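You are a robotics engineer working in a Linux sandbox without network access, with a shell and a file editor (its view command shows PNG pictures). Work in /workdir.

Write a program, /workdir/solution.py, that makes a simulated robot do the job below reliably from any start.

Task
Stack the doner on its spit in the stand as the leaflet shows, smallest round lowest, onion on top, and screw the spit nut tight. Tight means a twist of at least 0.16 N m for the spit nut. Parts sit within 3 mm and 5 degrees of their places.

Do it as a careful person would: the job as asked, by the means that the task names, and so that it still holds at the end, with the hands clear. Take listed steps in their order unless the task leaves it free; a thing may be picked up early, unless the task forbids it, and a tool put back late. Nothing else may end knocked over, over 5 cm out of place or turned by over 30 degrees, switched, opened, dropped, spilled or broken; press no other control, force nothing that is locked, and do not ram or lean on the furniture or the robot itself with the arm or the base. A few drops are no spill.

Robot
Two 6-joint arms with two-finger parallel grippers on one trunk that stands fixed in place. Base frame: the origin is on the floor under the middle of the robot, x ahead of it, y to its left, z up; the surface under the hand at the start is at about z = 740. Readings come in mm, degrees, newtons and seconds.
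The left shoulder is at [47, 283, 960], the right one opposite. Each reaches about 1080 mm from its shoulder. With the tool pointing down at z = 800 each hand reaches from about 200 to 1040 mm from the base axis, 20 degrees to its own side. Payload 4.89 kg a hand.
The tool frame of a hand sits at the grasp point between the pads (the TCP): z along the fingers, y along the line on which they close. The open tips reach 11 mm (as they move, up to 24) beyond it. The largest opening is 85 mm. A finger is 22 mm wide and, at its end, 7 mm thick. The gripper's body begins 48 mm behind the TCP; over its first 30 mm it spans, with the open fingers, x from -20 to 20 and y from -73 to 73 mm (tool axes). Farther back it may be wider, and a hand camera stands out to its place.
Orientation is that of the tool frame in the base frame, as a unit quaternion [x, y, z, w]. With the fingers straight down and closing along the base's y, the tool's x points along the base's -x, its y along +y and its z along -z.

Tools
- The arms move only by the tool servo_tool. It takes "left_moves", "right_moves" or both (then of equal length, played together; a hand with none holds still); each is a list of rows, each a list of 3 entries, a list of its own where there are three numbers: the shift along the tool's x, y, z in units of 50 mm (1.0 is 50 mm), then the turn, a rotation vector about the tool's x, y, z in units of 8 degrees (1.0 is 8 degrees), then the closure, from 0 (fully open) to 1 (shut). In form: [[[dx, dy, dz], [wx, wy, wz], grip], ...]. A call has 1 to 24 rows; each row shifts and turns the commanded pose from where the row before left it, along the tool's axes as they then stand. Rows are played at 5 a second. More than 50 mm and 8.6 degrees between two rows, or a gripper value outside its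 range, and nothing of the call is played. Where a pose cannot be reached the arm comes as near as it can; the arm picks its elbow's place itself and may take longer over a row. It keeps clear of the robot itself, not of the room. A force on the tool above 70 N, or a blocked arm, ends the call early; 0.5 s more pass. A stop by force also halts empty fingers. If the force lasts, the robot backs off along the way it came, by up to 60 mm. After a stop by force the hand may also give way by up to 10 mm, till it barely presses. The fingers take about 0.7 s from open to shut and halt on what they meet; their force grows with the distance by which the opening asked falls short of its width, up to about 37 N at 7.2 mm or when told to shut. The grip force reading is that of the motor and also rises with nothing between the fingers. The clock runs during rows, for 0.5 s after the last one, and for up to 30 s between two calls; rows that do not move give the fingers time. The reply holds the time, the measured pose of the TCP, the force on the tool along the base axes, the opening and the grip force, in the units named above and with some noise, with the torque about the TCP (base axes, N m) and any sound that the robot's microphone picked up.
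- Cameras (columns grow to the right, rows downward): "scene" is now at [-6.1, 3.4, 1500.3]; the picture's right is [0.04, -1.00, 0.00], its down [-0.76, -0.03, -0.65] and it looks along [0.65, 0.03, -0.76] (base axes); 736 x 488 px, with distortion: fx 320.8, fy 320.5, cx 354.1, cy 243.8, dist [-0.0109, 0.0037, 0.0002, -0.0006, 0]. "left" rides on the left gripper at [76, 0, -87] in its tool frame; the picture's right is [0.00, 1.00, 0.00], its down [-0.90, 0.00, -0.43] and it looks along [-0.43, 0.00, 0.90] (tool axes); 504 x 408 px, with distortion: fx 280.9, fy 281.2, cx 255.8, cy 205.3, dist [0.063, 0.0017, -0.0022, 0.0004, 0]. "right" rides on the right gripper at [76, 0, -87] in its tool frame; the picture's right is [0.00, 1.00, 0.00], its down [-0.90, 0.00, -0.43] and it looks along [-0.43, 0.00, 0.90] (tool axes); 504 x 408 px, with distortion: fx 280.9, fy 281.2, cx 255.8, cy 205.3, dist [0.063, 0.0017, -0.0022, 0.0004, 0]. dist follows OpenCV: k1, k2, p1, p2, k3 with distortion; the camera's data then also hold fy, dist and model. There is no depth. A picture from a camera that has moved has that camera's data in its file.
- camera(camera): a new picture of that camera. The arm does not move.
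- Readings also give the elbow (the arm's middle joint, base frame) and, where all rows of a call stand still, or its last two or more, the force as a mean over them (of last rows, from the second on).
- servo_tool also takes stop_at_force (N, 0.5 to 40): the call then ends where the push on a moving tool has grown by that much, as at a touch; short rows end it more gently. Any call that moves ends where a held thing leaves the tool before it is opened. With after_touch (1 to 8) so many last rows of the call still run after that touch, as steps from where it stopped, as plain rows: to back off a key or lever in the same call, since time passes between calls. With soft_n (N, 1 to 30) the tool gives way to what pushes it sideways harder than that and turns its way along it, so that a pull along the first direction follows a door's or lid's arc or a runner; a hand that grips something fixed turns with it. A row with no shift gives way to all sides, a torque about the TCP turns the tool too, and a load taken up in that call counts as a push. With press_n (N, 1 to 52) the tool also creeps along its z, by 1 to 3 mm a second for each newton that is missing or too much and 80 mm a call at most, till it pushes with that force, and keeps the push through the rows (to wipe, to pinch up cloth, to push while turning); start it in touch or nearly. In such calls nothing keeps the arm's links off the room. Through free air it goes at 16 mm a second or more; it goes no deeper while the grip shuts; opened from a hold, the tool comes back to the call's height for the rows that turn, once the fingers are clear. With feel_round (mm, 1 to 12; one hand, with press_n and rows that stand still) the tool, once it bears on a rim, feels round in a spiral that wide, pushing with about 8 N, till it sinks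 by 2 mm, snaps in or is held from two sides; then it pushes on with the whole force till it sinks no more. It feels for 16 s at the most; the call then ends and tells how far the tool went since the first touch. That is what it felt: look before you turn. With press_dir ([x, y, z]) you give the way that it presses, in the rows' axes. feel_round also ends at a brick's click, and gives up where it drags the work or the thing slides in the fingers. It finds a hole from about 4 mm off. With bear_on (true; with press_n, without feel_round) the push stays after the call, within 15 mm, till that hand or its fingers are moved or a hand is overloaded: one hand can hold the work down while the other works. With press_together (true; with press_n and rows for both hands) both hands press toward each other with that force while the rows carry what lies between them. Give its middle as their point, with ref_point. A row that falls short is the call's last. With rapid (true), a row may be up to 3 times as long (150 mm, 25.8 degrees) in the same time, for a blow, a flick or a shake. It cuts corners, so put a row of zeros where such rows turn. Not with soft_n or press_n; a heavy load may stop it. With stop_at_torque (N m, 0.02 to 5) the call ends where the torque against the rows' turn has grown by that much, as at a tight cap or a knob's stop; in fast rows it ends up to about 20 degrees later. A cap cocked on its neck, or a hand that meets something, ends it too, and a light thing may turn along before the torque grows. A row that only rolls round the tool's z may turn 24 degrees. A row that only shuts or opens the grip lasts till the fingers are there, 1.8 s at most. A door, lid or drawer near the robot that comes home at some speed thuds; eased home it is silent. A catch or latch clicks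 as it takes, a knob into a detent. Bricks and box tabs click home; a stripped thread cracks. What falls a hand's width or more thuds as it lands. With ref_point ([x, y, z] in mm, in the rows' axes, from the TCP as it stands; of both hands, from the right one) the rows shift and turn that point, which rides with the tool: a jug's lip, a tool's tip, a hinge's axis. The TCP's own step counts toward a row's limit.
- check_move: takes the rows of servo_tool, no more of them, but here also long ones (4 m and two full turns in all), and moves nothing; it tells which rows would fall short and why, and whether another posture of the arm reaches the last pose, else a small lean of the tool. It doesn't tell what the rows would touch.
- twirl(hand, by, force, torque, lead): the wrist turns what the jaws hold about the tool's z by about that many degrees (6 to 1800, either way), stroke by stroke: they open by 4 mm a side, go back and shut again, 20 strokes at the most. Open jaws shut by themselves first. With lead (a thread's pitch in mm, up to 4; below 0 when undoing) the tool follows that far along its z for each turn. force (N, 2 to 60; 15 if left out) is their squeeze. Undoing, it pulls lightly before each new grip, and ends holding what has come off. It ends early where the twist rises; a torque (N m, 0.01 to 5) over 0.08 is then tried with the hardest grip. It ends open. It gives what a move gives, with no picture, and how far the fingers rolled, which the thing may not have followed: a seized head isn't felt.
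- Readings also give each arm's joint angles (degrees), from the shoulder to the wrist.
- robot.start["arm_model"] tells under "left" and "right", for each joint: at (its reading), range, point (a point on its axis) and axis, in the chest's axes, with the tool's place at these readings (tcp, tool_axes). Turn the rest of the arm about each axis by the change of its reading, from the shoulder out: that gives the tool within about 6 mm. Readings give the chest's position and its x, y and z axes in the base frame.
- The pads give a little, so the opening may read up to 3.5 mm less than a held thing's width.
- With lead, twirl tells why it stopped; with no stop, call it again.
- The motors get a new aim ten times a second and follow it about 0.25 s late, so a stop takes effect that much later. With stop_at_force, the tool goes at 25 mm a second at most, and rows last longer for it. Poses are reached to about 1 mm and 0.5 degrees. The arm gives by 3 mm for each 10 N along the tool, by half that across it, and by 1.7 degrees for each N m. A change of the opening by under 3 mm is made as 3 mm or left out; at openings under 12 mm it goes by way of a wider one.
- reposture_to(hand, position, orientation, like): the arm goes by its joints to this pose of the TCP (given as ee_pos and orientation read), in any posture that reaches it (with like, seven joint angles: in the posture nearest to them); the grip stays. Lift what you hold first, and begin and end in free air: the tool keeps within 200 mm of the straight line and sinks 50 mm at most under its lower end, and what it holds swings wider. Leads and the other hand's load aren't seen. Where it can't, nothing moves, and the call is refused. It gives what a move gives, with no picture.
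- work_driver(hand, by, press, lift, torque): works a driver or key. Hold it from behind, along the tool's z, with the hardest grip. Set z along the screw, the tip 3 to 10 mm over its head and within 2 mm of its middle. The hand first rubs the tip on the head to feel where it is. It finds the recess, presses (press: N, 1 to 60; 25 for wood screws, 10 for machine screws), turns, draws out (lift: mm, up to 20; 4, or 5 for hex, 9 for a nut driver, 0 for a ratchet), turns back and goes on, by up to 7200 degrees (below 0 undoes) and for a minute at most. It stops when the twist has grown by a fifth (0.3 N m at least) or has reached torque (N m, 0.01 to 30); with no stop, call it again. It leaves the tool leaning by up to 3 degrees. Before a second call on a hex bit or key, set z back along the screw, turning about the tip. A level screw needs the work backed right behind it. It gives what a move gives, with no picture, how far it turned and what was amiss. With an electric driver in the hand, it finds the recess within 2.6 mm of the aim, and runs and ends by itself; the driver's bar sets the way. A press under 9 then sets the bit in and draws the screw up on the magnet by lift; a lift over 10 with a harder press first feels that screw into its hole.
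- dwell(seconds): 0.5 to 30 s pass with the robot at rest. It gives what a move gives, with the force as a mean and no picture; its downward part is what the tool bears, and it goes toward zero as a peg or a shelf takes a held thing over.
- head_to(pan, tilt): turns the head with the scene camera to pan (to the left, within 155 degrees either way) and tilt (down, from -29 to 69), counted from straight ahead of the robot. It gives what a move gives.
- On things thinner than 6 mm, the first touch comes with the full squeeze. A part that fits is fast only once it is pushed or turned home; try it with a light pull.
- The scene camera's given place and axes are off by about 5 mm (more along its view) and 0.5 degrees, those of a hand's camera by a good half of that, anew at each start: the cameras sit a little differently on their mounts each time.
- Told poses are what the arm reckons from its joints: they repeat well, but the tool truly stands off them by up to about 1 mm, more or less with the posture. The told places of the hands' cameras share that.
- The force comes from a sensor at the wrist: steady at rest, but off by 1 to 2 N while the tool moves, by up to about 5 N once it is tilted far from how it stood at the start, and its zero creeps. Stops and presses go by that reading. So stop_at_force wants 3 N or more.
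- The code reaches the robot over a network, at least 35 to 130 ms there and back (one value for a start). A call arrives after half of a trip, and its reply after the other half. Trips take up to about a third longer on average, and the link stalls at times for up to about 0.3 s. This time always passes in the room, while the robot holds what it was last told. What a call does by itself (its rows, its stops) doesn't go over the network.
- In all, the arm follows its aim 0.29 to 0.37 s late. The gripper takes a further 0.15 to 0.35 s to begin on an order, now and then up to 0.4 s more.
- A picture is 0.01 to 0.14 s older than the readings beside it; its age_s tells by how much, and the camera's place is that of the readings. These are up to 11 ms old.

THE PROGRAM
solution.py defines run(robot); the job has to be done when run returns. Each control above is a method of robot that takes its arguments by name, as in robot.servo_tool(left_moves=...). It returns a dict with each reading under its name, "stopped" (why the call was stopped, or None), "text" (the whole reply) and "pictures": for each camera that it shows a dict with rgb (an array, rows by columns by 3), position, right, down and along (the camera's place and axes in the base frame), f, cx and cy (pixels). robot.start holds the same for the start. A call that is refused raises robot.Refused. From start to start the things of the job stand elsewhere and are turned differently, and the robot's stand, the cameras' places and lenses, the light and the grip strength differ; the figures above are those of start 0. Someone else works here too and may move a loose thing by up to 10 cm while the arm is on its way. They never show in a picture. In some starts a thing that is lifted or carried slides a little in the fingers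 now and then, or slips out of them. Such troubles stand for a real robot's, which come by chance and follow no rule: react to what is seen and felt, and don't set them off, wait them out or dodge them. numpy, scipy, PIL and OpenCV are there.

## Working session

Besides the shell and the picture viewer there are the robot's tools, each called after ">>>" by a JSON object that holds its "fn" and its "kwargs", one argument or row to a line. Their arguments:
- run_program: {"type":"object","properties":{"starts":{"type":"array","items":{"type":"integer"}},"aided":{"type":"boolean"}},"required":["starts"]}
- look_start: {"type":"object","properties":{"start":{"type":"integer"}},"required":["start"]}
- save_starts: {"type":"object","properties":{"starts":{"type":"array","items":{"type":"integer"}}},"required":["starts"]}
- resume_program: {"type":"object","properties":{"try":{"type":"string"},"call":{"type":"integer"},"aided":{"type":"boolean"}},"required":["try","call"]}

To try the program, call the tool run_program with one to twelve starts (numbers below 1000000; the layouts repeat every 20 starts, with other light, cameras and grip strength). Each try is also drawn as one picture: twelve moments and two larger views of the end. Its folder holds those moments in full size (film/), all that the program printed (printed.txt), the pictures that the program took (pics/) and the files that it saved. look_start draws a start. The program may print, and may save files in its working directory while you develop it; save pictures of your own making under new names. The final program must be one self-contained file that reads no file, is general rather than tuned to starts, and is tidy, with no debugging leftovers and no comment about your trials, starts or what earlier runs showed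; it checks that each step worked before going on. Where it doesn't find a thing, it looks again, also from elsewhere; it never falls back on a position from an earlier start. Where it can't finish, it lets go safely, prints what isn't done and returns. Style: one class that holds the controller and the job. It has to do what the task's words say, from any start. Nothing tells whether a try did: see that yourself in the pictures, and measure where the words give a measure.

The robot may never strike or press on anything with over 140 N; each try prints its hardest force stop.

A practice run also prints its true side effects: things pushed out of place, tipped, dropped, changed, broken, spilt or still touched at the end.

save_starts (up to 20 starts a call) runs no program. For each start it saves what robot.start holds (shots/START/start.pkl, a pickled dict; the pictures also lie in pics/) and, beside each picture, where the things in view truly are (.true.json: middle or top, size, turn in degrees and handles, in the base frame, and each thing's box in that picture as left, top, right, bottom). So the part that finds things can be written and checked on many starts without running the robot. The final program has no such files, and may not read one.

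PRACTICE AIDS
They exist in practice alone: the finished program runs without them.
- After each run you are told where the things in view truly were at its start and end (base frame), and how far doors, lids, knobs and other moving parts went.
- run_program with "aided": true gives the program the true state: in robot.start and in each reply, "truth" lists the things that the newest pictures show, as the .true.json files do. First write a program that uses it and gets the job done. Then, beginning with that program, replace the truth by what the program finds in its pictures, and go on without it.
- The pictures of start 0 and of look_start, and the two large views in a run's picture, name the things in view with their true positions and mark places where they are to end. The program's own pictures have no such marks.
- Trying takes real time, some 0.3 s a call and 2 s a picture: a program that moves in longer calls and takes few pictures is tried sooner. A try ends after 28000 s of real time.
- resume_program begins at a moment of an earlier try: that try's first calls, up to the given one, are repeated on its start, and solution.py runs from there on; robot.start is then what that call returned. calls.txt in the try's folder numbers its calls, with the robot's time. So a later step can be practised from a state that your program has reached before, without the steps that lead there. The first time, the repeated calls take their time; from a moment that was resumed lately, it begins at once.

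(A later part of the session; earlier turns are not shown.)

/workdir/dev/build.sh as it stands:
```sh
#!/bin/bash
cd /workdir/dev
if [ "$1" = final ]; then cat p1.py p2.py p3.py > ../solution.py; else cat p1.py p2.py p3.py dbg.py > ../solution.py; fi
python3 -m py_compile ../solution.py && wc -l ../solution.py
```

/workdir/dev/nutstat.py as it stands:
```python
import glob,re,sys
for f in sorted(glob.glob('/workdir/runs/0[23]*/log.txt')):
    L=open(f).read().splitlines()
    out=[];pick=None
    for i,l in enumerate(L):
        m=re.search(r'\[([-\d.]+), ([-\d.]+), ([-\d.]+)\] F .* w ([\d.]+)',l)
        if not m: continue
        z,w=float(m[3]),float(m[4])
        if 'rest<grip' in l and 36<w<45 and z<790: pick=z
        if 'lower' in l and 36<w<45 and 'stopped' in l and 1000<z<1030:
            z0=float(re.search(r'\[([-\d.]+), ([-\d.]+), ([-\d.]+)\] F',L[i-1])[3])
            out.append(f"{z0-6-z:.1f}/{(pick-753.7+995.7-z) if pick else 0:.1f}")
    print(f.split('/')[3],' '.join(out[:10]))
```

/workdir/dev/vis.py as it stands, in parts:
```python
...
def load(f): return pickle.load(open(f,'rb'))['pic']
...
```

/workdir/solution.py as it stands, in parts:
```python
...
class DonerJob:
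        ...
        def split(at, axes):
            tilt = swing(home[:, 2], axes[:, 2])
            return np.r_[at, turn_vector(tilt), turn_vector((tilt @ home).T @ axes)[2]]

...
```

>>> {"fn": "run_program", "kwargs": {
  "starts": [7300,7321,7342,7363,7384,7406,7432,7453,7476,7497,7509,7534]
}}

```text
start 7300: the program ran to its end; ended at 731 s after 386 calls; force stops 0; side effects: none; picture: runs/038_start7300/film.png
truly, at the start (base frame, mm): doner spit middle [517.0, -25.0, 768.0], turned 86.0 degrees; spit plate middle [681.0, 157.0, 795.0], turned -4.0 degrees; small lamb round middle [689.0, 281.0, 789.0], turned -4.0 degrees; small chicken round middle [644.0, -350.0, 795.0], turned -4.0 degrees; medium lamb round middle [653.0, -226.0, 801.0], turned -4.0 degrees; medium chicken round middle [694.0, 342.0, 807.0], turned -4.0 degrees; large lamb round middle [685.0, 219.0, 813.0], turned -4.0 degrees; large chicken round middle [648.0, -288.0, 819.0], turned -4.0 degrees; cored onion half middle [494.0, -298.0, 753.0], turned 0.0 degrees; spit nut middle [683.0, -137.0, 754.0], turned -92.0 degrees; leaflet middle [909.0, -159.0, 873.0], turned -82.0 degrees
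truly, at the end (base frame, mm): spit plate middle [697.0, -29.0, 806.0], turned -107.0 degrees; small lamb round middle [696.0, -28.0, 819.0], turned -75.0 degrees; small chicken round middle [696.0, -29.0, 841.0], turned -37.0 degrees; medium lamb round middle [696.0, -29.0, 863.0], turned -35.0 degrees; medium chicken round middle [697.0, -28.0, 885.0], turned -80.0 degrees; large lamb round middle [696.0, -28.0, 907.0], turned -69.0 degrees; large chicken round middle [698.0, -28.0, 929.0], turned -14.0 degrees; cored onion half middle [697.0, -29.0, 953.0], turned 91.0 degrees; spit nut middle [697.0, -29.0, 982.0], turned -50.0 degrees
the nut took a twist of 0.23 N m
the doner is stacked and the nut is tight

start 7321: the program ran to its end; ended at 829 s after 408 calls; force stops 0; side effects: none; picture: runs/038_start7321/film.png
truly, at the start (base frame, mm): doner spit middle [578.0, -8.0, 768.0], turned 97.0 degrees; spit plate middle [704.0, 201.0, 795.0], turned 7.0 degrees; small lamb round middle [690.0, 324.0, 789.0], turned 7.0 degrees; small chicken round middle [764.0, -304.0, 795.0], turned 7.0 degrees; medium lamb round middle [749.0, -180.0, 801.0], turned 7.0 degrees; medium chicken round middle [683.0, 386.0, 807.0], turned 7.0 degrees; large lamb round middle [697.0, 263.0, 813.0], turned 7.0 degrees; large chicken round middle [756.0, -242.0, 819.0], turned 7.0 degrees; cored onion half middle [699.0, -384.0, 753.0], turned -84.0 degrees; spit nut middle [627.0, -271.0, 754.0], turned 100.0 degrees
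truly, at the end (base frame, mm): spit plate middle [756.0, 22.0, 806.0], turned -96.0 degrees; small lamb round middle [755.0, 22.0, 819.0], turned -59.0 degrees; small chicken round middle [755.0, 22.0, 841.0], turned -28.0 degrees; medium lamb round middle [755.0, 22.0, 863.0], turned -23.0 degrees; medium chicken round middle [755.0, 23.0, 885.0], turned -71.0 degrees; large lamb round middle [754.0, 22.0, 907.0], turned -60.0 degrees; large chicken round middle [756.0, 22.0, 929.0], turned -1.0 degrees; cored onion half middle [755.0, 22.0, 953.0], turned 162.0 degrees; spit nut middle [756.0, 22.0, 982.0], turned -87.0 degrees
the nut slipped out of the fingers
the nut took a twist of 0.23 N m
the doner is stacked and the nut is tight

start 7342: the program ran to its end; ended at 800 s after 400 calls; force stops 0; side effects: none; picture: runs/038_start7342/film.png
truly, at the start (base frame, mm): doner spit middle [522.0, -100.0, 768.0], turned 96.0 degrees; spit plate middle [652.0, 107.0, 795.0], turned 6.0 degrees; small lamb round middle [639.0, 230.0, 789.0], turned 6.0 degrees; small chicken round middle [704.0, -398.0, 795.0], turned 6.0 degrees; medium lamb round middle [691.0, -275.0, 801.0], turned 6.0 degrees; medium chicken round middle [633.0, 292.0, 807.0], turned 6.0 degrees; large lamb round middle [645.0, 169.0, 813.0], turned 6.0 degrees; large chicken round middle [698.0, -337.0, 819.0], turned 6.0 degrees; cored onion half middle [691.0, -472.0, 753.0], turned 89.0 degrees; spit nut middle [563.0, -318.0, 754.0], turned 164.0 degrees; leaflet middle [982.0, -85.0, 873.0], turned -64.0 degrees
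truly, at the end (base frame, mm): spit plate middle [700.0, -72.0, 806.0], turned -98.0 degrees; small lamb round middle [699.0, -73.0, 819.0], turned -59.0 degrees; small chicken round middle [699.0, -73.0, 841.0], turned -30.0 degrees; medium lamb round middle [699.0, -73.0, 863.0], turned -26.0 degrees; medium chicken round middle [699.0, -72.0, 885.0], turned -72.0 degrees; large lamb round middle [699.0, -73.0, 907.0], turned -59.0 degrees; large chicken round middle [700.0, -73.0, 929.0], turned -3.0 degrees; cored onion half middle [701.0, -73.0, 953.0], turned -88.0 degrees; spit nut middle [700.0, -73.0, 982.0], turned -25.0 degrees
the nut took a twist of 0.24 N m
the doner is stacked and the nut is tight

start 7363: the program ran to its end; ended at 739 s after 384 calls; force stops 0; side effects: none; picture: runs/038_start7363/film.png
truly, at the start (base frame, mm): doner spit middle [498.0, -2.0, 768.0], turned 90.0 degrees; spit plate middle [647.0, 191.0, 795.0], turned 0.0 degrees; small lamb round middle [647.0, 315.0, 789.0], turned 0.0 degrees; small chicken round middle [649.0, -317.0, 795.0], turned 0.0 degrees; medium lamb round middle [648.0, -193.0, 801.0], turned 0.0 degrees; medium chicken round middle [647.0, 377.0, 807.0], turned 0.0 degrees; large lamb round middle [647.0, 253.0, 813.0], turned 0.0 degrees; large chicken round middle [649.0, -255.0, 819.0], turned 0.0 degrees; cored onion half middle [525.0, -369.0, 753.0], turned 94.0 degrees; spit nut middle [579.0, -134.0, 754.0], turned -151.0 degrees
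truly, at the end (base frame, mm): spit plate middle [678.0, 8.0, 806.0], turned -103.0 degrees; small lamb round middle [677.0, 7.0, 819.0], turned -65.0 degrees; small chicken round middle [676.0, 7.0, 841.0], turned -37.0 degrees; medium lamb round middle [676.0, 7.0, 863.0], turned -31.0 degrees; medium chicken round middle [676.0, 7.0, 885.0], turned -76.0 degrees; large lamb round middle [676.0, 8.0, 907.0], turned -65.0 degrees; large chicken round middle [678.0, 7.0, 929.0], turned -9.0 degrees; cored onion half middle [678.0, 6.0, 953.0], turned 3.0 degrees; spit nut middle [678.0, 7.0, 982.0], turned 25.0 degrees
the nut took a twist of 0.24 N m
the doner is stacked and the nut is tight

start 7384: the program ran to its end; ended at 783 s after 388 calls; force stops 0; side effects: none; picture: runs/038_start7384/film.png
truly, at the start (base frame, mm): doner spit middle [510.0, -27.0, 768.0], turned 84.0 degrees; spit plate middle [680.0, 149.0, 795.0], turned -6.0 degrees; small lamb round middle [694.0, 272.0, 789.0], turned -6.0 degrees; small chicken round middle [625.0, -356.0, 795.0], turned -6.0 degrees; medium lamb round middle [639.0, -233.0, 801.0], turned -6.0 degrees; medium chicken round middle [700.0, 334.0, 807.0], turned -6.0 degrees; large lamb round middle [687.0, 210.0, 813.0], turned -6.0 degrees; large chicken round middle [632.0, -295.0, 819.0], turned -6.0 degrees; cored onion half middle [613.0, -165.0, 753.0], turned -159.0 degrees; spit nut middle [495.0, -260.0, 754.0], turned 120.0 degrees; leaflet middle [972.0, -189.0, 873.0], turned -84.0 degrees
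truly, at the end (base frame, mm): spit plate middle [689.0, -37.0, 806.0], turned -109.0 degrees; small lamb round middle [689.0, -38.0, 819.0], turned -80.0 degrees; small chicken round middle [689.0, -38.0, 841.0], turned -42.0 degrees; medium lamb round middle [689.0, -38.0, 863.0], turned -37.0 degrees; medium chicken round middle [689.0, -37.0, 885.0], turned -88.0 degrees; large lamb round middle [689.0, -37.0, 907.0], turned -72.0 degrees; large chicken round middle [690.0, -37.0, 929.0], turned -14.0 degrees; cored onion half middle [689.0, -37.0, 953.0], turned -125.0 degrees; spit nut middle [690.0, -37.0, 982.0], turned -45.0 degrees
the nut took a twist of 0.25 N m
the doner is stacked and the nut is tight

start 7406: the program ran to its end; ended at 738 s after 382 calls; force stops 0; side effects: none; picture: runs/038_start7406/film.png
truly, at the start (base frame, mm): doner spit middle [511.0, -68.0, 768.0], turned 83.0 degrees; spit plate middle [682.0, 107.0, 795.0], turned -7.0 degrees; small lamb round middle [696.0, 230.0, 789.0], turned -7.0 degrees; small chicken round middle [624.0, -398.0, 795.0], turned -7.0 degrees; medium lamb round middle [638.0, -275.0, 801.0], turned -7.0 degrees; medium chicken round middle [703.0, 292.0, 807.0], turned -7.0 degrees; large lamb round middle [689.0, 168.0, 813.0], turned -7.0 degrees; large chicken round middle [631.0, -336.0, 819.0], turned -7.0 degrees; cored onion half middle [761.0, -216.0, 753.0], turned 137.0 degrees; spit nut middle [512.0, -388.0, 754.0], turned -134.0 degrees
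truly, at the end (base frame, mm): spit plate middle [690.0, -79.0, 806.0], turned -110.0 degrees; small lamb round middle [690.0, -80.0, 819.0], turned -71.0 degrees; small chicken round middle [690.0, -80.0, 841.0], turned -41.0 degrees; medium lamb round middle [690.0, -79.0, 863.0], turned -38.0 degrees; medium chicken round middle [690.0, -79.0, 885.0], turned -85.0 degrees; large lamb round middle [689.0, -79.0, 907.0], turned -72.0 degrees; large chicken round middle [690.0, -80.0, 929.0], turned -16.0 degrees; cored onion half middle [691.0, -80.0, 953.0], turned -94.0 degrees; spit nut middle [691.0, -79.0, 982.0], turned 16.0 degrees
the nut took a twist of 0.24 N m
the doner is stacked and the nut is tight

start 7432: the program ran to its end; ended at 747 s after 385 calls; force stops 0; side effects: none; picture: runs/038_start7432/film.png
truly, at the start (base frame, mm): doner spit middle [493.0, 51.0, 768.0], turned 92.0 degrees; spit plate middle [637.0, 249.0, 795.0], turned 2.0 degrees; small lamb round middle [633.0, 373.0, 789.0], turned 2.0 degrees; small chicken round middle [653.0, -259.0, 795.0], turned 2.0 degrees; medium lamb round middle [649.0, -135.0, 801.0], turned 2.0 degrees; medium chicken round middle [631.0, 435.0, 807.0], turned 2.0 degrees; large lamb round middle [635.0, 311.0, 813.0], turned 2.0 degrees; large chicken round middle [651.0, -197.0, 819.0], turned 2.0 degrees; cored onion half middle [577.0, -334.0, 753.0], turned 74.0 degrees; spit nut middle [462.0, -126.0, 754.0], turned -32.0 degrees
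truly, at the end (base frame, mm): spit plate middle [672.0, 66.0, 806.0], turned -102.0 degrees; small lamb round middle [672.0, 66.0, 819.0], turned -64.0 degrees; small chicken round middle [672.0, 65.0, 841.0], turned -35.0 degrees; medium lamb round middle [671.0, 65.0, 863.0], turned -30.0 degrees; medium chicken round middle [671.0, 66.0, 885.0], turned -77.0 degrees; large lamb round middle [671.0, 66.0, 907.0], turned -65.0 degrees; large chicken round middle [672.0, 65.0, 929.0], turned -6.0 degrees; cored onion half middle [672.0, 66.0, 953.0], turned -167.0 degrees; spit nut middle [673.0, 66.0, 982.0], turned 144.0 degrees
the nut took a twist of 0.23 N m
the doner is stacked and the nut is tight

start 7453: the program ran to its end; ended at 757 s after 383 calls; force stops 0; side effects: none; picture: runs/038_start7453/film.png
truly, at the start (base frame, mm): doner spit middle [464.0, -19.0, 768.0], turned 97.0 degrees; spit plate middle [590.0, 190.0, 795.0], turned 7.0 degrees; small lamb round middle [576.0, 313.0, 789.0], turned 7.0 degrees; small chicken round middle [651.0, -314.0, 795.0], turned 7.0 degrees; medium lamb round middle [636.0, -191.0, 801.0], turned 7.0 degrees; medium chicken round middle [568.0, 375.0, 807.0], turned 7.0 degrees; large lamb round middle [583.0, 252.0, 813.0], turned 7.0 degrees; large chicken round middle [643.0, -253.0, 819.0], turned 7.0 degrees; cored onion half middle [468.0, -217.0, 753.0], turned 57.0 degrees; spit nut middle [630.0, -390.0, 754.0], turned -76.0 degrees; leaflet middle [871.0, 87.0, 873.0], turned -90.0 degrees
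truly, at the end (base frame, mm): spit plate middle [641.0, 11.0, 806.0], turned -97.0 degrees; small lamb round middle [642.0, 11.0, 819.0], turned -59.0 degrees; small chicken round middle [641.0, 11.0, 841.0], turned -29.0 degrees; medium lamb round middle [641.0, 11.0, 863.0], turned -24.0 degrees; medium chicken round middle [641.0, 11.0, 885.0], turned -72.0 degrees; large lamb round middle [640.0, 11.0, 907.0], turned -60.0 degrees; large chicken round middle [642.0, 12.0, 929.0], turned -2.0 degrees; cored onion half middle [642.0, 11.0, 953.0], turned 142.0 degrees; spit nut middle [642.0, 11.0, 982.0], turned 122.0 degrees
the nut took a twist of 0.22 N m
the doner is stacked and the nut is tight

start 7476: the program ran to its end; ended at 756 s after 410 calls; force stops 0; side effects: none; picture: runs/038_start7476/film.png
truly, at the start (base frame, mm): doner spit middle [463.0, -63.0, 768.0], turned 88.0 degrees; spit plate middle [621.0, 124.0, 795.0], turned -2.0 degrees; small lamb round middle [626.0, 247.0, 789.0], turned -2.0 degrees; small chicken round middle [599.0, -384.0, 795.0], turned -2.0 degrees; medium lamb round middle [604.0, -260.0, 801.0], turned -2.0 degrees; medium chicken round middle [628.0, 309.0, 807.0], turned -2.0 degrees; large lamb round middle [623.0, 185.0, 813.0], turned -2.0 degrees; large chicken round middle [602.0, -322.0, 819.0], turned -2.0 degrees; cored onion half middle [431.0, -298.0, 753.0], turned 36.0 degrees; spit nut middle [613.0, -172.0, 754.0], turned 138.0 degrees
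truly, at the end (base frame, mm): spit plate middle [642.0, -62.0, 806.0], turned -106.0 degrees; small lamb round middle [642.0, -61.0, 819.0], turned -67.0 degrees; small chicken round middle [642.0, -62.0, 841.0], turned -39.0 degrees; medium lamb round middle [641.0, -62.0, 863.0], turned -35.0 degrees; medium chicken round middle [642.0, -61.0, 885.0], turned -85.0 degrees; large lamb round middle [641.0, -61.0, 907.0], turned -68.0 degrees; large chicken round middle [642.0, -61.0, 929.0], turned -10.0 degrees; cored onion half middle [643.0, -62.0, 953.0], turned -82.0 degrees; spit nut middle [643.0, -62.0, 982.0], turned -172.0 degrees
the nut took a twist of 0.24 N m
the doner is stacked and the nut is tight

start 7497: the program ran to its end; ended at 785 s after 401 calls; force stops 0; side effects: none; picture: runs/038_start7497/film.png
truly, at the start (base frame, mm): doner spit middle [641.0, -67.0, 768.0], turned 95.0 degrees; spit plate middle [773.0, 138.0, 795.0], turned 5.0 degrees; small lamb round middle [762.0, 262.0, 789.0], turned 5.0 degrees; small chicken round middle [818.0, -368.0, 795.0], turned 5.0 degrees; medium lamb round middle [807.0, -244.0, 801.0], turned 5.0 degrees; medium chicken round middle [757.0, 324.0, 807.0], turned 5.0 degrees; large lamb round middle [768.0, 200.0, 813.0], turned 5.0 degrees; large chicken round middle [813.0, -306.0, 819.0], turned 5.0 degrees; cored onion half middle [731.0, -157.0, 753.0], turned -135.0 degrees; spit nut middle [623.0, -369.0, 754.0], turned 155.0 degrees
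truly, at the end (base frame, mm): spit plate middle [819.0, -42.0, 806.0], turned -98.0 degrees; small lamb round middle [819.0, -42.0, 819.0], turned -60.0 degrees; small chicken round middle [819.0, -42.0, 841.0], turned -29.0 degrees; medium lamb round middle [818.0, -43.0, 863.0], turned -26.0 degrees; medium chicken round middle [818.0, -42.0, 885.0], turned -83.0 degrees; large lamb round middle [818.0, -42.0, 907.0], turned -61.0 degrees; large chicken round middle [819.0, -42.0, 929.0], turned -2.0 degrees; cored onion half middle [820.0, -43.0, 953.0], turned -74.0 degrees; spit nut middle [820.0, -42.0, 982.0], turned -43.0 degrees
the nut took a twist of 0.22 N m
the doner is stacked and the nut is tight

start 7509: the program ran to its end; ended at 797 s after 396 calls; force stops 0; side effects: none; picture: runs/038_start7509/film.png
truly, at the start (base frame, mm): doner spit middle [575.0, 63.0, 768.0], turned 95.0 degrees; spit plate middle [709.0, 267.0, 795.0], turned 5.0 degrees; small lamb round middle [699.0, 391.0, 789.0], turned 5.0 degrees; small chicken round middle [750.0, -239.0, 795.0], turned 5.0 degrees; medium lamb round middle [740.0, -116.0, 801.0], turned 5.0 degrees; medium chicken round middle [694.0, 452.0, 807.0], turned 5.0 degrees; large lamb round middle [704.0, 329.0, 813.0], turned 5.0 degrees; large chicken round middle [745.0, -177.0, 819.0], turned 5.0 degrees; cored onion half middle [678.0, -39.0, 753.0], turned 21.0 degrees; spit nut middle [647.0, -281.0, 754.0], turned 159.0 degrees; leaflet middle [1022.0, 148.0, 873.0], turned -101.0 degrees
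truly, at the end (base frame, mm): spit plate middle [753.0, 86.0, 806.0], turned -99.0 degrees; small lamb round middle [753.0, 86.0, 819.0], turned -60.0 degrees; small chicken round middle [753.0, 86.0, 841.0], turned -31.0 degrees; medium lamb round middle [753.0, 86.0, 863.0], turned -27.0 degrees; medium chicken round middle [753.0, 86.0, 885.0], turned -73.0 degrees; large lamb round middle [752.0, 86.0, 907.0], turned -60.0 degrees; large chicken round middle [753.0, 86.0, 929.0], turned -3.0 degrees; cored onion half middle [753.0, 85.0, 953.0], turned -7.0 degrees; spit nut middle [754.0, 86.0, 982.0], turned -76.0 degrees
the nut took a twist of 0.23 N m
the doner is stacked and the nut is tight

start 7534: the program ran to its end; ended at 808 s after 407 calls; force stops 0; side effects: none; picture: runs/038_start7534/film.png
truly, at the start (base frame, mm): doner spit middle [584.0, -205.0, 768.0], turned 85.0 degrees; spit plate middle [749.0, -25.0, 795.0], turned -5.0 degrees; small lamb round middle [758.0, 99.0, 789.0], turned -5.0 degrees; small chicken round middle [708.0, -531.0, 795.0], turned -5.0 degrees; medium lamb round middle [718.0, -407.0, 801.0], turned -5.0 degrees; medium chicken round middle [763.0, 161.0, 807.0], turned -5.0 degrees; large lamb round middle [753.0, 37.0, 813.0], turned -5.0 degrees; large chicken round middle [713.0, -469.0, 819.0], turned -5.0 degrees; cored onion half middle [731.0, -337.0, 753.0], turned 103.0 degrees; spit nut middle [870.0, -282.0, 754.0], turned 167.0 degrees
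truly, at the end (base frame, mm): spit plate middle [764.0, -211.0, 806.0], turned -108.0 degrees; small lamb round middle [765.0, -211.0, 819.0], turned -69.0 degrees; small chicken round middle [764.0, -212.0, 841.0], turned -40.0 degrees; medium lamb round middle [763.0, -211.0, 863.0], turned -36.0 degrees; medium chicken round middle [764.0, -211.0, 885.0], turned -81.0 degrees; large lamb round middle [763.0, -210.0, 907.0], turned -77.0 degrees; large chicken round middle [764.0, -210.0, 929.0], turned -13.0 degrees; cored onion half middle [763.0, -211.0, 953.0], turned 104.0 degrees; spit nut middle [764.0, -210.0, 982.0], turned -101.0 degrees
the nut took a twist of 0.24 N m
the doner is stacked and the nut is tight
```

```bash
cd /workdir/dev; for p in p1 p2 p3; do cp $p.py $p.bak38; done; ./build.sh final; cp ../solution.py solution_038.py; cd ..; awk 'length>120' solution.py; grep -n "open(\|import \|truth\|print(\|^class \|pickle\|\.save\|imwrite" solution.py | cut -c1-140; python3 - <<'E'
import ast,re,collections
s=open('/workdir/solution.py').read(); t=ast.parse(s)
names=[n.name for n in ast.walk(t) if isinstance(n,ast.FunctionDef)]+[x.id for n in t.body if isinstance(n,ast.Assign) for x in ast.walk(n.targets[0]) if isinstance(x,ast.Name)]
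print('unused:',[n for n in names if len(re.findall(r'\b'+n+r'\b',s))<2])
E
python3 dev/nutstat.py | grep 038; echo "round/onion touches:"; grep -h "lower" runs/038*/log.txt | grep stopped | grep -c " w \(2[01]\|5[0-2]\)\."; python3 -c "
from PIL import Image
i=Image.open('/workdir/runs/038_start7534/film.png'); print(i.size); i.thumbnail((1100,1100)); i.save('/workdir/v/a.png')"
```

```text
1510 ../solution.py
6:from contextlib import suppress
7:from functools import lru_cache
8:from itertools import product
9:from types import SimpleNamespace
11:import cv2
12:import numpy as np
13:from scipy.optimize import least_squares
14:from scipy.spatial.transform import Rotation
222:class DonerJob:
281:                    print(f"the {hand} hand was overloaded at {true_at.round().tolist()}")
1415:        print(f"the nut took a twist of {twist:.2f} N m")
1482:                    print(trouble)
1490:                print(trouble)
1503:            print(f"stopping: {trouble}")
1506:        print("not done: " + ", ".join(missing) if missing else "the doner is stacked and the nut is tight")
unused: ['__init__']
038_start7300 -0.4/0.2 4.7/5.3
038_start7321 5.6/5.3
038_start7342 4.5/5.0
038_start7363 4.7/5.0
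038_start7384 4.7/4.1
038_start7406 3.9/4.8
038_start7432 4.3/5.1
038_start7453 3.6/4.9
038_start7476 -1.0/0.4 -1.4/0.3 -1.7/0.2 -1.7/0.5 3.9/5.5
038_start7497 3.3/5.4
038_start7509 3.5/5.2
038_start7534 -1.3/0.3 -2.6/0.1 2.4/4.6
round/onion touches:
1
(1280, 1000)
```

View /workdir/v/a.png

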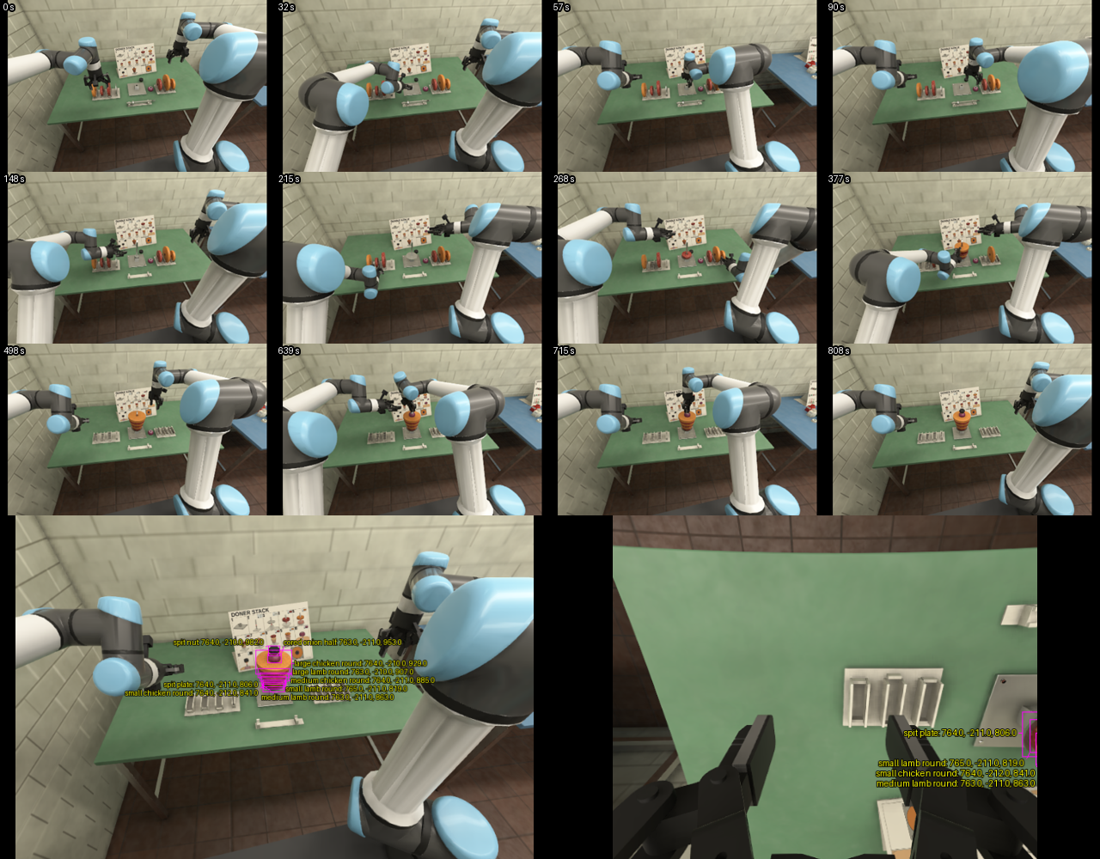

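>>> {"fn": "run_program", "kwargs": {
  "starts": [8605,8627,8648,8670,8691,8715,8738,8759,8774,8797,8802,8836]
}}

```text
start 8605: the program ran to its end; ended at 735 s after 386 calls; force stops 0; side effects: none; picture: runs/039_start8605/film.png
truly, at the start (base frame, mm): doner spit middle [587.0, -7.0, 768.0], turned 90.0 degrees; spit plate middle [736.0, 186.0, 795.0], turned 0.0 degrees; small lamb round middle [736.0, 310.0, 789.0], turned 0.0 degrees; small chicken round middle [739.0, -322.0, 795.0], turned 0.0 degrees; medium lamb round middle [738.0, -198.0, 801.0], turned 0.0 degrees; medium chicken round middle [735.0, 372.0, 807.0], turned 0.0 degrees; large lamb round middle [736.0, 248.0, 813.0], turned 0.0 degrees; large chicken round middle [738.0, -260.0, 819.0], turned 0.0 degrees; cored onion half middle [688.0, -402.0, 753.0], turned 71.0 degrees; spit nut middle [895.0, -343.0, 754.0], turned -98.0 degrees
truly, at the end (base frame, mm): spit plate middle [766.0, 2.0, 806.0], turned -102.0 degrees; small lamb round middle [766.0, 3.0, 819.0], turned -65.0 degrees; small chicken round middle [767.0, 2.0, 841.0], turned -37.0 degrees; medium lamb round middle [766.0, 2.0, 863.0], turned -31.0 degrees; medium chicken round middle [766.0, 3.0, 885.0], turned -76.0 degrees; large lamb round middle [766.0, 3.0, 907.0], turned -64.0 degrees; large chicken round middle [767.0, 3.0, 929.0], turned -7.0 degrees; cored onion half middle [767.0, 2.0, 953.0], turned -21.0 degrees; spit nut middle [767.0, 3.0, 982.0], turned 24.0 degrees
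the nut took a twist of 0.25 N m
the doner is stacked and the nut is tight

start 8627: the program ran to its end; ended at 775 s after 395 calls; force stops 0; side effects: none; picture: runs/039_start8627/film.png
truly, at the start (base frame, mm): doner spit middle [583.0, 55.0, 768.0], turned 93.0 degrees; spit plate middle [723.0, 255.0, 795.0], turned 3.0 degrees; small lamb round middle [717.0, 379.0, 789.0], turned 3.0 degrees; small chicken round middle [749.0, -252.0, 795.0], turned 3.0 degrees; medium lamb round middle [743.0, -128.0, 801.0], turned 3.0 degrees; medium chicken round middle [714.0, 441.0, 807.0], turned 3.0 degrees; large lamb round middle [720.0, 317.0, 813.0], turned 3.0 degrees; large chicken round middle [746.0, -190.0, 819.0], turned 3.0 degrees; cored onion half middle [548.0, -116.0, 753.0], turned -168.0 degrees; spit nut middle [764.0, -321.0, 754.0], turned -87.0 degrees
truly, at the end (base frame, mm): spit plate middle [762.0, 73.0, 806.0], turned -99.0 degrees; small lamb round middle [762.0, 73.0, 819.0], turned -63.0 degrees; small chicken round middle [762.0, 73.0, 841.0], turned -30.0 degrees; medium lamb round middle [762.0, 73.0, 863.0], turned -27.0 degrees; medium chicken round middle [762.0, 74.0, 885.0], turned -74.0 degrees; large lamb round middle [762.0, 74.0, 907.0], turned -68.0 degrees; large chicken round middle [763.0, 73.0, 929.0], turned -5.0 degrees; cored onion half middle [762.0, 73.0, 953.0], turned -91.0 degrees; spit nut middle [762.0, 73.0, 982.0], turned 145.0 degrees
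the nut took a twist of 0.26 N m
the doner is stacked and the nut is tight

start 8648: the program ran to its end; ended at 782 s after 381 calls; force stops 0; side effects: none; picture: runs/039_start8648/film.png
truly, at the start (base frame, mm): doner spit middle [458.0, -23.0, 768.0], turned 91.0 degrees; spit plate middle [605.0, 171.0, 795.0], turned 1.0 degrees; small lamb round middle [604.0, 295.0, 789.0], turned 1.0 degrees; small chicken round middle [611.0, -337.0, 795.0], turned 1.0 degrees; medium lamb round middle [610.0, -213.0, 801.0], turned 1.0 degrees; medium chicken round middle [603.0, 357.0, 807.0], turned 1.0 degrees; large lamb round middle [605.0, 233.0, 813.0], turned 1.0 degrees; large chicken round middle [611.0, -275.0, 819.0], turned 1.0 degrees; cored onion half middle [780.0, -37.0, 753.0], turned -129.0 degrees; spit nut middle [452.0, -186.0, 754.0], turned -93.0 degrees
truly, at the end (base frame, mm): spit plate middle [637.0, -12.0, 806.0], turned -100.0 degrees; small lamb round middle [637.0, -12.0, 819.0], turned -61.0 degrees; small chicken round middle [637.0, -12.0, 841.0], turned -32.0 degrees; medium lamb round middle [636.0, -13.0, 863.0], turned -27.0 degrees; medium chicken round middle [636.0, -12.0, 885.0], turned -73.0 degrees; large lamb round middle [636.0, -12.0, 907.0], turned -62.0 degrees; large chicken round middle [637.0, -12.0, 929.0], turned -5.0 degrees; cored onion half middle [638.0, -13.0, 953.0], turned 7.0 degrees; spit nut middle [637.0, -12.0, 982.0], turned 89.0 degrees
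the nut took a twist of 0.22 N m
the doner is stacked and the nut is tight

start 8670: the program ran to its end; ended at 745 s after 389 calls; force stops 0; side effects: none; picture: runs/039_start8670/film.png
truly, at the start (base frame, mm): doner spit middle [495.0, -183.0, 768.0], turned 87.0 degrees; spit plate middle [655.0, 2.0, 795.0], turned -3.0 degrees; small lamb round middle [662.0, 126.0, 789.0], turned -3.0 degrees; small chicken round middle [627.0, -505.0, 795.0], turned -3.0 degrees; medium lamb round middle [634.0, -382.0, 801.0], turned -3.0 degrees; medium chicken round middle [666.0, 187.0, 807.0], turned -3.0 degrees; large lamb round middle [659.0, 64.0, 813.0], turned -3.0 degrees; large chicken round middle [631.0, -444.0, 819.0], turned -3.0 degrees; cored onion half middle [462.0, -593.0, 753.0], turned -139.0 degrees; spit nut middle [785.0, -526.0, 754.0], turned 105.0 degrees
truly, at the end (base frame, mm): spit plate middle [674.0, -183.0, 806.0], turned -107.0 degrees; small lamb round middle [674.0, -183.0, 819.0], turned -68.0 degrees; small chicken round middle [674.0, -183.0, 841.0], turned -38.0 degrees; medium lamb round middle [674.0, -183.0, 863.0], turned -33.0 degrees; medium chicken round middle [674.0, -184.0, 885.0], turned -81.0 degrees; large lamb round middle [673.0, -183.0, 907.0], turned -69.0 degrees; large chicken round middle [674.0, -184.0, 929.0], turned -11.0 degrees; cored onion half middle [675.0, -183.0, 953.0], turned 159.0 degrees; spit nut middle [675.0, -184.0, 982.0], turned -127.0 degrees
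the nut took a twist of 0.23 N m
the doner is stacked and the nut is tight

start 8691: the program ran to its end; ended at 758 s after 403 calls; force stops 0; side effects: none; picture: runs/039_start8691/film.png
truly, at the start (base frame, mm): doner spit middle [455.0, 52.0, 768.0], turned 92.0 degrees; spit plate middle [598.0, 249.0, 795.0], turned 2.0 degrees; small lamb round middle [594.0, 373.0, 789.0], turned 2.0 degrees; small chicken round middle [615.0, -258.0, 795.0], turned 2.0 degrees; medium lamb round middle [611.0, -134.0, 801.0], turned 2.0 degrees; medium chicken round middle [592.0, 435.0, 807.0], turned 2.0 degrees; large lamb round middle [596.0, 311.0, 813.0], turned 2.0 degrees; large chicken round middle [613.0, -196.0, 819.0], turned 2.0 degrees; cored onion half middle [603.0, -42.0, 753.0], turned -22.0 degrees; spit nut middle [639.0, -314.0, 754.0], turned -29.0 degrees
truly, at the end (base frame, mm): spit plate middle [633.0, 66.0, 806.0], turned -104.0 degrees; small lamb round middle [633.0, 66.0, 819.0], turned -63.0 degrees; small chicken round middle [633.0, 67.0, 841.0], turned -33.0 degrees; medium lamb round middle [632.0, 66.0, 863.0], turned -29.0 degrees; medium chicken round middle [633.0, 67.0, 885.0], turned -75.0 degrees; large lamb round middle [632.0, 67.0, 907.0], turned -63.0 degrees; large chicken round middle [633.0, 67.0, 929.0], turned -5.0 degrees; cored onion half middle [634.0, 66.0, 953.0], turned 22.0 degrees; spit nut middle [634.0, 67.0, 982.0], turned 172.0 degrees
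the nut took a twist of 0.27 N m
the doner is stacked and the nut is tight

start 8715: the program ran to its end; ended at 745 s after 383 calls; force stops 0; side effects: none; picture: runs/039_start8715/film.png
truly, at the start (base frame, mm): doner spit middle [594.0, -44.0, 768.0], turned 85.0 degrees; spit plate middle [760.0, 134.0, 795.0], turned -5.0 degrees; small lamb round middle [772.0, 258.0, 789.0], turned -5.0 degrees; small chicken round middle [714.0, -372.0, 795.0], turned -5.0 degrees; medium lamb round middle [726.0, -248.0, 801.0], turned -5.0 degrees; medium chicken round middle [777.0, 320.0, 807.0], turned -5.0 degrees; large lamb round middle [766.0, 196.0, 813.0], turned -5.0 degrees; large chicken round middle [720.0, -310.0, 819.0], turned -5.0 degrees; cored onion half middle [554.0, -412.0, 753.0], turned -104.0 degrees; spit nut middle [728.0, -190.0, 754.0], turned 50.0 degrees
truly, at the end (base frame, mm): spit plate middle [773.0, -52.0, 806.0], turned -110.0 degrees; small lamb round middle [773.0, -52.0, 819.0], turned -73.0 degrees; small chicken round middle [773.0, -53.0, 841.0], turned -41.0 degrees; medium lamb round middle [773.0, -52.0, 863.0], turned -38.0 degrees; medium chicken round middle [774.0, -51.0, 885.0], turned -81.0 degrees; large lamb round middle [773.0, -52.0, 907.0], turned -75.0 degrees; large chicken round middle [773.0, -52.0, 929.0], turned -13.0 degrees; cored onion half middle [773.0, -51.0, 953.0], turned -6.0 degrees; spit nut middle [774.0, -52.0, 982.0], turned 81.0 degrees
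the nut took a twist of 0.22 N m
the doner is stacked and the nut is tight

start 8738: the program ran to its end; ended at 776 s after 402 calls; force stops 0; side effects: none; picture: runs/039_start8738/film.png
truly, at the start (base frame, mm): doner spit middle [516.0, 19.0, 768.0], turned 93.0 degrees; spit plate middle [656.0, 219.0, 795.0], turned 3.0 degrees; small lamb round middle [650.0, 343.0, 789.0], turned 3.0 degrees; small chicken round middle [682.0, -288.0, 795.0], turned 3.0 degrees; medium lamb round middle [675.0, -164.0, 801.0], turned 3.0 degrees; medium chicken round middle [646.0, 405.0, 807.0], turned 3.0 degrees; large lamb round middle [653.0, 281.0, 813.0], turned 3.0 degrees; large chicken round middle [679.0, -226.0, 819.0], turned 3.0 degrees; cored onion half middle [576.0, -404.0, 753.0], turned 99.0 degrees; spit nut middle [657.0, -82.0, 754.0], turned 107.0 degrees
truly, at the end (base frame, mm): spit plate middle [695.0, 37.0, 806.0], turned -101.0 degrees; small lamb round middle [694.0, 37.0, 819.0], turned -62.0 degrees; small chicken round middle [694.0, 36.0, 841.0], turned -32.0 degrees; medium lamb round middle [694.0, 37.0, 863.0], turned -29.0 degrees; medium chicken round middle [694.0, 37.0, 885.0], turned -74.0 degrees; large lamb round middle [694.0, 37.0, 907.0], turned -63.0 degrees; large chicken round middle [695.0, 38.0, 929.0], turned -5.0 degrees; cored onion half middle [694.0, 36.0, 953.0], turned -174.0 degrees; spit nut middle [695.0, 37.0, 982.0], turned 103.0 degrees
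the nut took a twist of 0.25 N m
the doner is stacked and the nut is tight

start 8759: the program ran to its end; ended at 932 s after 588 calls; force stops 0; side effects: none; picture: runs/039_start8759/film.png
truly, at the start (base frame, mm): doner spit middle [478.0, 27.0, 768.0], turned 89.0 degrees; spit plate middle [633.0, 217.0, 795.0], turned -1.0 degrees; small lamb round middle [636.0, 340.0, 789.0], turned -1.0 degrees; small chicken round middle [620.0, -291.0, 795.0], turned -1.0 degrees; medium lamb round middle [623.0, -167.0, 801.0], turned -1.0 degrees; medium chicken round middle [637.0, 402.0, 807.0], turned -1.0 degrees; large lamb round middle [634.0, 278.0, 813.0], turned -1.0 degrees; large chicken round middle [622.0, -229.0, 819.0], turned -1.0 degrees; cored onion half middle [472.0, -163.0, 753.0], turned 46.0 degrees; spit nut middle [560.0, 16.0, 754.0], turned -85.0 degrees
truly, at the end (base frame, mm): spit plate middle [658.0, 32.0, 806.0], turned -105.0 degrees; small lamb round middle [658.0, 32.0, 819.0], turned -103.0 degrees; small chicken round middle [657.0, 31.0, 841.0], turned -38.0 degrees; medium lamb round middle [657.0, 32.0, 863.0], turned -34.0 degrees; medium chicken round middle [657.0, 32.0, 885.0], turned -79.0 degrees; large lamb round middle [657.0, 32.0, 907.0], turned -66.0 degrees; large chicken round middle [658.0, 32.0, 929.0], turned -10.0 degrees; cored onion half middle [658.0, 33.0, 953.0], turned 153.0 degrees; spit nut middle [658.0, 32.0, 982.0], turned 52.0 degrees
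the nut took a twist of 0.24 N m
the doner is stacked and the nut is tight

start 8774: the program ran to its end; ended at 700 s after 380 calls; force stops 0; side effects: none; picture: runs/039_start8774/film.png
truly, at the start (base frame, mm): doner spit middle [584.0, -205.0, 768.0], turned 85.0 degrees; spit plate middle [749.0, -24.0, 795.0], turned -5.0 degrees; small lamb round middle [758.0, 99.0, 789.0], turned -5.0 degrees; small chicken round middle [708.0, -531.0, 795.0], turned -5.0 degrees; medium lamb round middle [718.0, -407.0, 801.0], turned -5.0 degrees; medium chicken round middle [763.0, 161.0, 807.0], turned -5.0 degrees; large lamb round middle [753.0, 37.0, 813.0], turned -5.0 degrees; large chicken round middle [713.0, -469.0, 819.0], turned -5.0 degrees; cored onion half middle [731.0, -337.0, 753.0], turned 103.0 degrees; spit nut middle [870.0, -282.0, 754.0], turned 167.0 degrees
truly, at the end (base frame, mm): spit plate middle [763.0, -210.0, 806.0], turned -109.0 degrees; small lamb round middle [763.0, -210.0, 819.0], turned -69.0 degrees; small chicken round middle [763.0, -211.0, 841.0], turned -38.0 degrees; medium lamb round middle [763.0, -211.0, 863.0], turned -36.0 degrees; medium chicken round middle [763.0, -210.0, 885.0], turned -81.0 degrees; large lamb round middle [762.0, -210.0, 907.0], turned -70.0 degrees; large chicken round middle [763.0, -210.0, 929.0], turned -12.0 degrees; cored onion half middle [765.0, -211.0, 953.0], turned 140.0 degrees; spit nut middle [764.0, -210.0, 982.0], turned -98.0 degrees
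the nut took a twist of 0.22 N m
the doner is stacked and the nut is tight

start 8797: the program ran to its end; ended at 762 s after 384 calls; force stops 0; side effects: none; picture: runs/039_start8797/film.png
truly, at the start (base frame, mm): doner spit middle [641.0, -67.0, 768.0], turned 95.0 degrees; spit plate middle [773.0, 138.0, 795.0], turned 5.0 degrees; small lamb round middle [762.0, 262.0, 789.0], turned 5.0 degrees; small chicken round middle [818.0, -368.0, 795.0], turned 5.0 degrees; medium lamb round middle [807.0, -244.0, 801.0], turned 5.0 degrees; medium chicken round middle [757.0, 324.0, 807.0], turned 5.0 degrees; large lamb round middle [768.0, 200.0, 813.0], turned 5.0 degrees; large chicken round middle [813.0, -306.0, 819.0], turned 5.0 degrees; cored onion half middle [731.0, -157.0, 753.0], turned -135.0 degrees; spit nut middle [623.0, -369.0, 754.0], turned 155.0 degrees
truly, at the end (base frame, mm): spit plate middle [819.0, -42.0, 806.0], turned -100.0 degrees; small lamb round middle [818.0, -43.0, 819.0], turned -61.0 degrees; small chicken round middle [819.0, -42.0, 841.0], turned -33.0 degrees; medium lamb round middle [819.0, -42.0, 863.0], turned -32.0 degrees; medium chicken round middle [820.0, -43.0, 885.0], turned -73.0 degrees; large lamb round middle [818.0, -42.0, 907.0], turned -62.0 degrees; large chicken round middle [819.0, -42.0, 929.0], turned -3.0 degrees; cored onion half middle [820.0, -43.0, 953.0], turned -73.0 degrees; spit nut middle [820.0, -42.0, 982.0], turned -44.0 degrees
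the nut took a twist of 0.23 N m
the doner is stacked and the nut is tight

start 8802: the program ran to its end; ended at 733 s after 385 calls; force stops 0; side effects: none; picture: runs/039_start8802/film.png
truly, at the start (base frame, mm): doner spit middle [522.0, -100.0, 768.0], turned 96.0 degrees; spit plate middle [652.0, 107.0, 795.0], turned 6.0 degrees; small lamb round middle [639.0, 230.0, 789.0], turned 6.0 degrees; small chicken round middle [704.0, -398.0, 795.0], turned 6.0 degrees; medium lamb round middle [691.0, -275.0, 801.0], turned 6.0 degrees; medium chicken round middle [633.0, 292.0, 807.0], turned 6.0 degrees; large lamb round middle [645.0, 169.0, 813.0], turned 6.0 degrees; large chicken round middle [698.0, -337.0, 819.0], turned 6.0 degrees; cored onion half middle [691.0, -472.0, 753.0], turned 89.0 degrees; spit nut middle [563.0, -318.0, 754.0], turned 164.0 degrees
truly, at the end (base frame, mm): spit plate middle [700.0, -73.0, 806.0], turned -96.0 degrees; small lamb round middle [700.0, -72.0, 819.0], turned -59.0 degrees; small chicken round middle [700.0, -73.0, 841.0], turned -29.0 degrees; medium lamb round middle [699.0, -74.0, 863.0], turned -24.0 degrees; medium chicken round middle [699.0, -73.0, 885.0], turned -71.0 degrees; large lamb round middle [699.0, -73.0, 907.0], turned -60.0 degrees; large chicken round middle [700.0, -73.0, 929.0], turned -2.0 degrees; cored onion half middle [700.0, -73.0, 953.0], turned -43.0 degrees; spit nut middle [700.0, -73.0, 982.0], turned -27.0 degrees
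the nut took a twist of 0.22 N m
the doner is stacked and the nut is tight

start 8836: the program ran to its end; ended at 775 s after 399 calls; force stops 0; side effects: none; picture: runs/039_start8836/film.png
truly, at the start (base frame, mm): doner spit middle [463.0, -63.0, 768.0], turned 88.0 degrees; spit plate middle [620.0, 124.0, 795.0], turned -2.0 degrees; small lamb round middle [626.0, 247.0, 789.0], turned -2.0 degrees; small chicken round middle [599.0, -384.0, 795.0], turned -2.0 degrees; medium lamb round middle [604.0, -260.0, 801.0], turned -2.0 degrees; medium chicken round middle [628.0, 309.0, 807.0], turned -2.0 degrees; large lamb round middle [623.0, 186.0, 813.0], turned -2.0 degrees; large chicken round middle [602.0, -322.0, 819.0], turned -2.0 degrees; cored onion half middle [431.0, -298.0, 753.0], turned 36.0 degrees; spit nut middle [613.0, -172.0, 754.0], turned 138.0 degrees; leaflet middle [952.0, -144.0, 873.0], turned -85.0 degrees
truly, at the end (base frame, mm): spit plate middle [642.0, -62.0, 806.0], turned -105.0 degrees; small lamb round middle [642.0, -61.0, 819.0], turned -67.0 degrees; small chicken round middle [641.0, -62.0, 841.0], turned -36.0 degrees; medium lamb round middle [641.0, -62.0, 863.0], turned -32.0 degrees; medium chicken round middle [641.0, -61.0, 885.0], turned -80.0 degrees; large lamb round middle [641.0, -62.0, 907.0], turned -68.0 degrees; large chicken round middle [642.0, -62.0, 929.0], turned -10.0 degrees; cored onion half middle [643.0, -63.0, 953.0], turned -56.0 degrees; spit nut middle [643.0, -61.0, 982.0], turned 170.0 degrees
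the nut took a twist of 0.24 N m
the doner is stacked and the nut is tight
```

```bash
cd /workdir; cmp solution.py runs/039_start8759/solution.py && echo same; cd runs/039_start8759; python3 - <<'E'
import json,glob
T={int(l.split()[0]):l.split()[1] for l in open('calls.txt')}
s=''.join({'servo_tool':'.','camera':'C','reposture_to':'R'}.get(l.split()[3],'?') for l in open('calls.txt'))
for i in range(0,len(s),100): print(i+1,T[i+1],s[i:i+100])
F=sorted(glob.glob('pics/*_right.json'))
for f in F[-40:]:
    j=json.load(open(f)); print(f[5:8],[round(x) for x in j['position']],end='; ')
E
```

```text
same
1 0.0 C..R..C.C.C.C.C.C.C...C.C.C.C.C.C.C.C.C.C..C.C.C.C.C.C...C..........CC....CC..R...C........CC......C
101 187.9 C...C........CC.....CC....C........CC.....CC...C........CC.....CC....C........CC.....CC...C........C
201 389.4 C.....CC....C........CC.....CC...CR.C.C.C.C.C..C..........CC....CC...C.C.C.C.C.C..C..........CC....C
301 580.5 C....CC....CC....CC.................................................................................
401 715.0 ....................................................................................................
501 817.3 ...................................................................................CC...
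071 [474, 14, 943]; 085 [535, 35, 911]; 092 [475, 36, 882]; 113 [553, -140, 1195]; 122 [553, -141, 1195]; 139 [553, -141, 1195]; 147 [553, -141, 1195]; 153 [451, -287, 919]; 164 [505, 21, 1015]; 172 [437, -22, 861]; 176 [476, -163, 953]; 187 [502, 33, 1015]; 195 [430, -4, 883]; 212 [552, -142, 1195]; 219 [552, -142, 1195]; 235 [552, -142, 1195]; 242 [552, -142, 1195]; 248 [526, -226, 1020]; 258 [492, 27, 1014]; 266 [420, -10, 951]; 273 [531, -81, 956]; 275 [409, -51, 945]; 277 [319, -152, 925]; 279 [406, -258, 946]; 282 [528, -231, 958]; 285 [395, -166, 919]; 298 [696, -37, 1113]; 304 [696, -35, 1087]; 310 [448, 152, 946]; 312 [440, 136, 951]; 314 [420, 27, 918]; 316 [482, -111, 1006]; 318 [441, -101, 944]; 322 [435, 55, 890]; 334 [709, -60, 1088]; 340 [706, -56, 1088]; 347 [708, -57, 1087]; 353 [708, -57, 1088]; 359 [707, -60, 1097]; 633 [590, -3, 1116]; 
```

```bash
cd /workdir/runs; python3 - <<'E'
import numpy as np
for s in (8759,8797):
    L=[l.split() for l in open(f'039_start{s}/calls.txt')]
    t=np.array([float(l[1]) for l in L]); cams=[i for i,l in enumerate(L) if l[3]=='camera']
    a,b=cams[-3],cams[-2]
    print(s,b-a,''.join(str(min(9,int(round(d)))) for d in np.diff(t[a:b])))
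E
python3 -c "
from PIL import Image
import glob
f=sorted(glob.glob('/workdir/runs/039_start8759/pics/*.png'))[-2:]
m=Image.new('RGB',(1008,408)); [m.paste(Image.open(p),(504*i,0)) for i,p in enumerate(f)]; m.save('/workdir/v/a.png')"
```

```text
8759 265 124221214113121612312141131214113121111111111111111111111111111111111111111111111111111111111111111111111111111111111111112111111111111111111111111111211111111111111111111111111111111111111111111111111111111111111111111111111124121511312151231212111111111111111123
8797 79 135221215113121512312151131215124121411312141231214113121311111111111111111123
```

View /workdir/v/a.png

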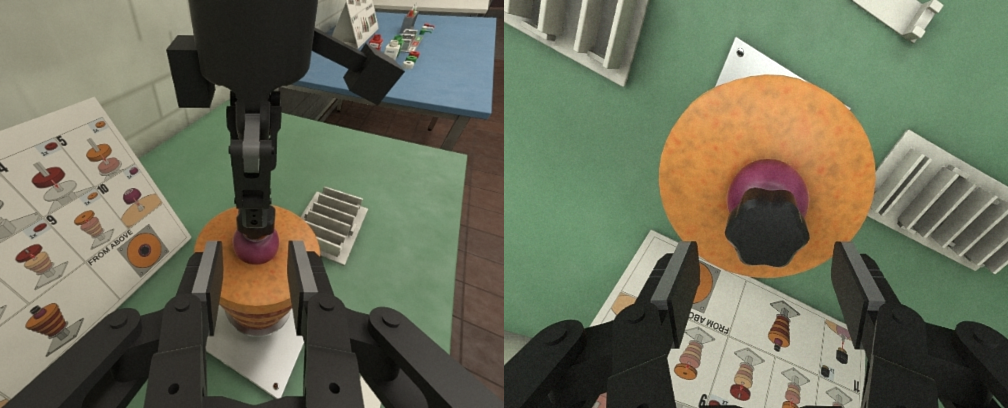

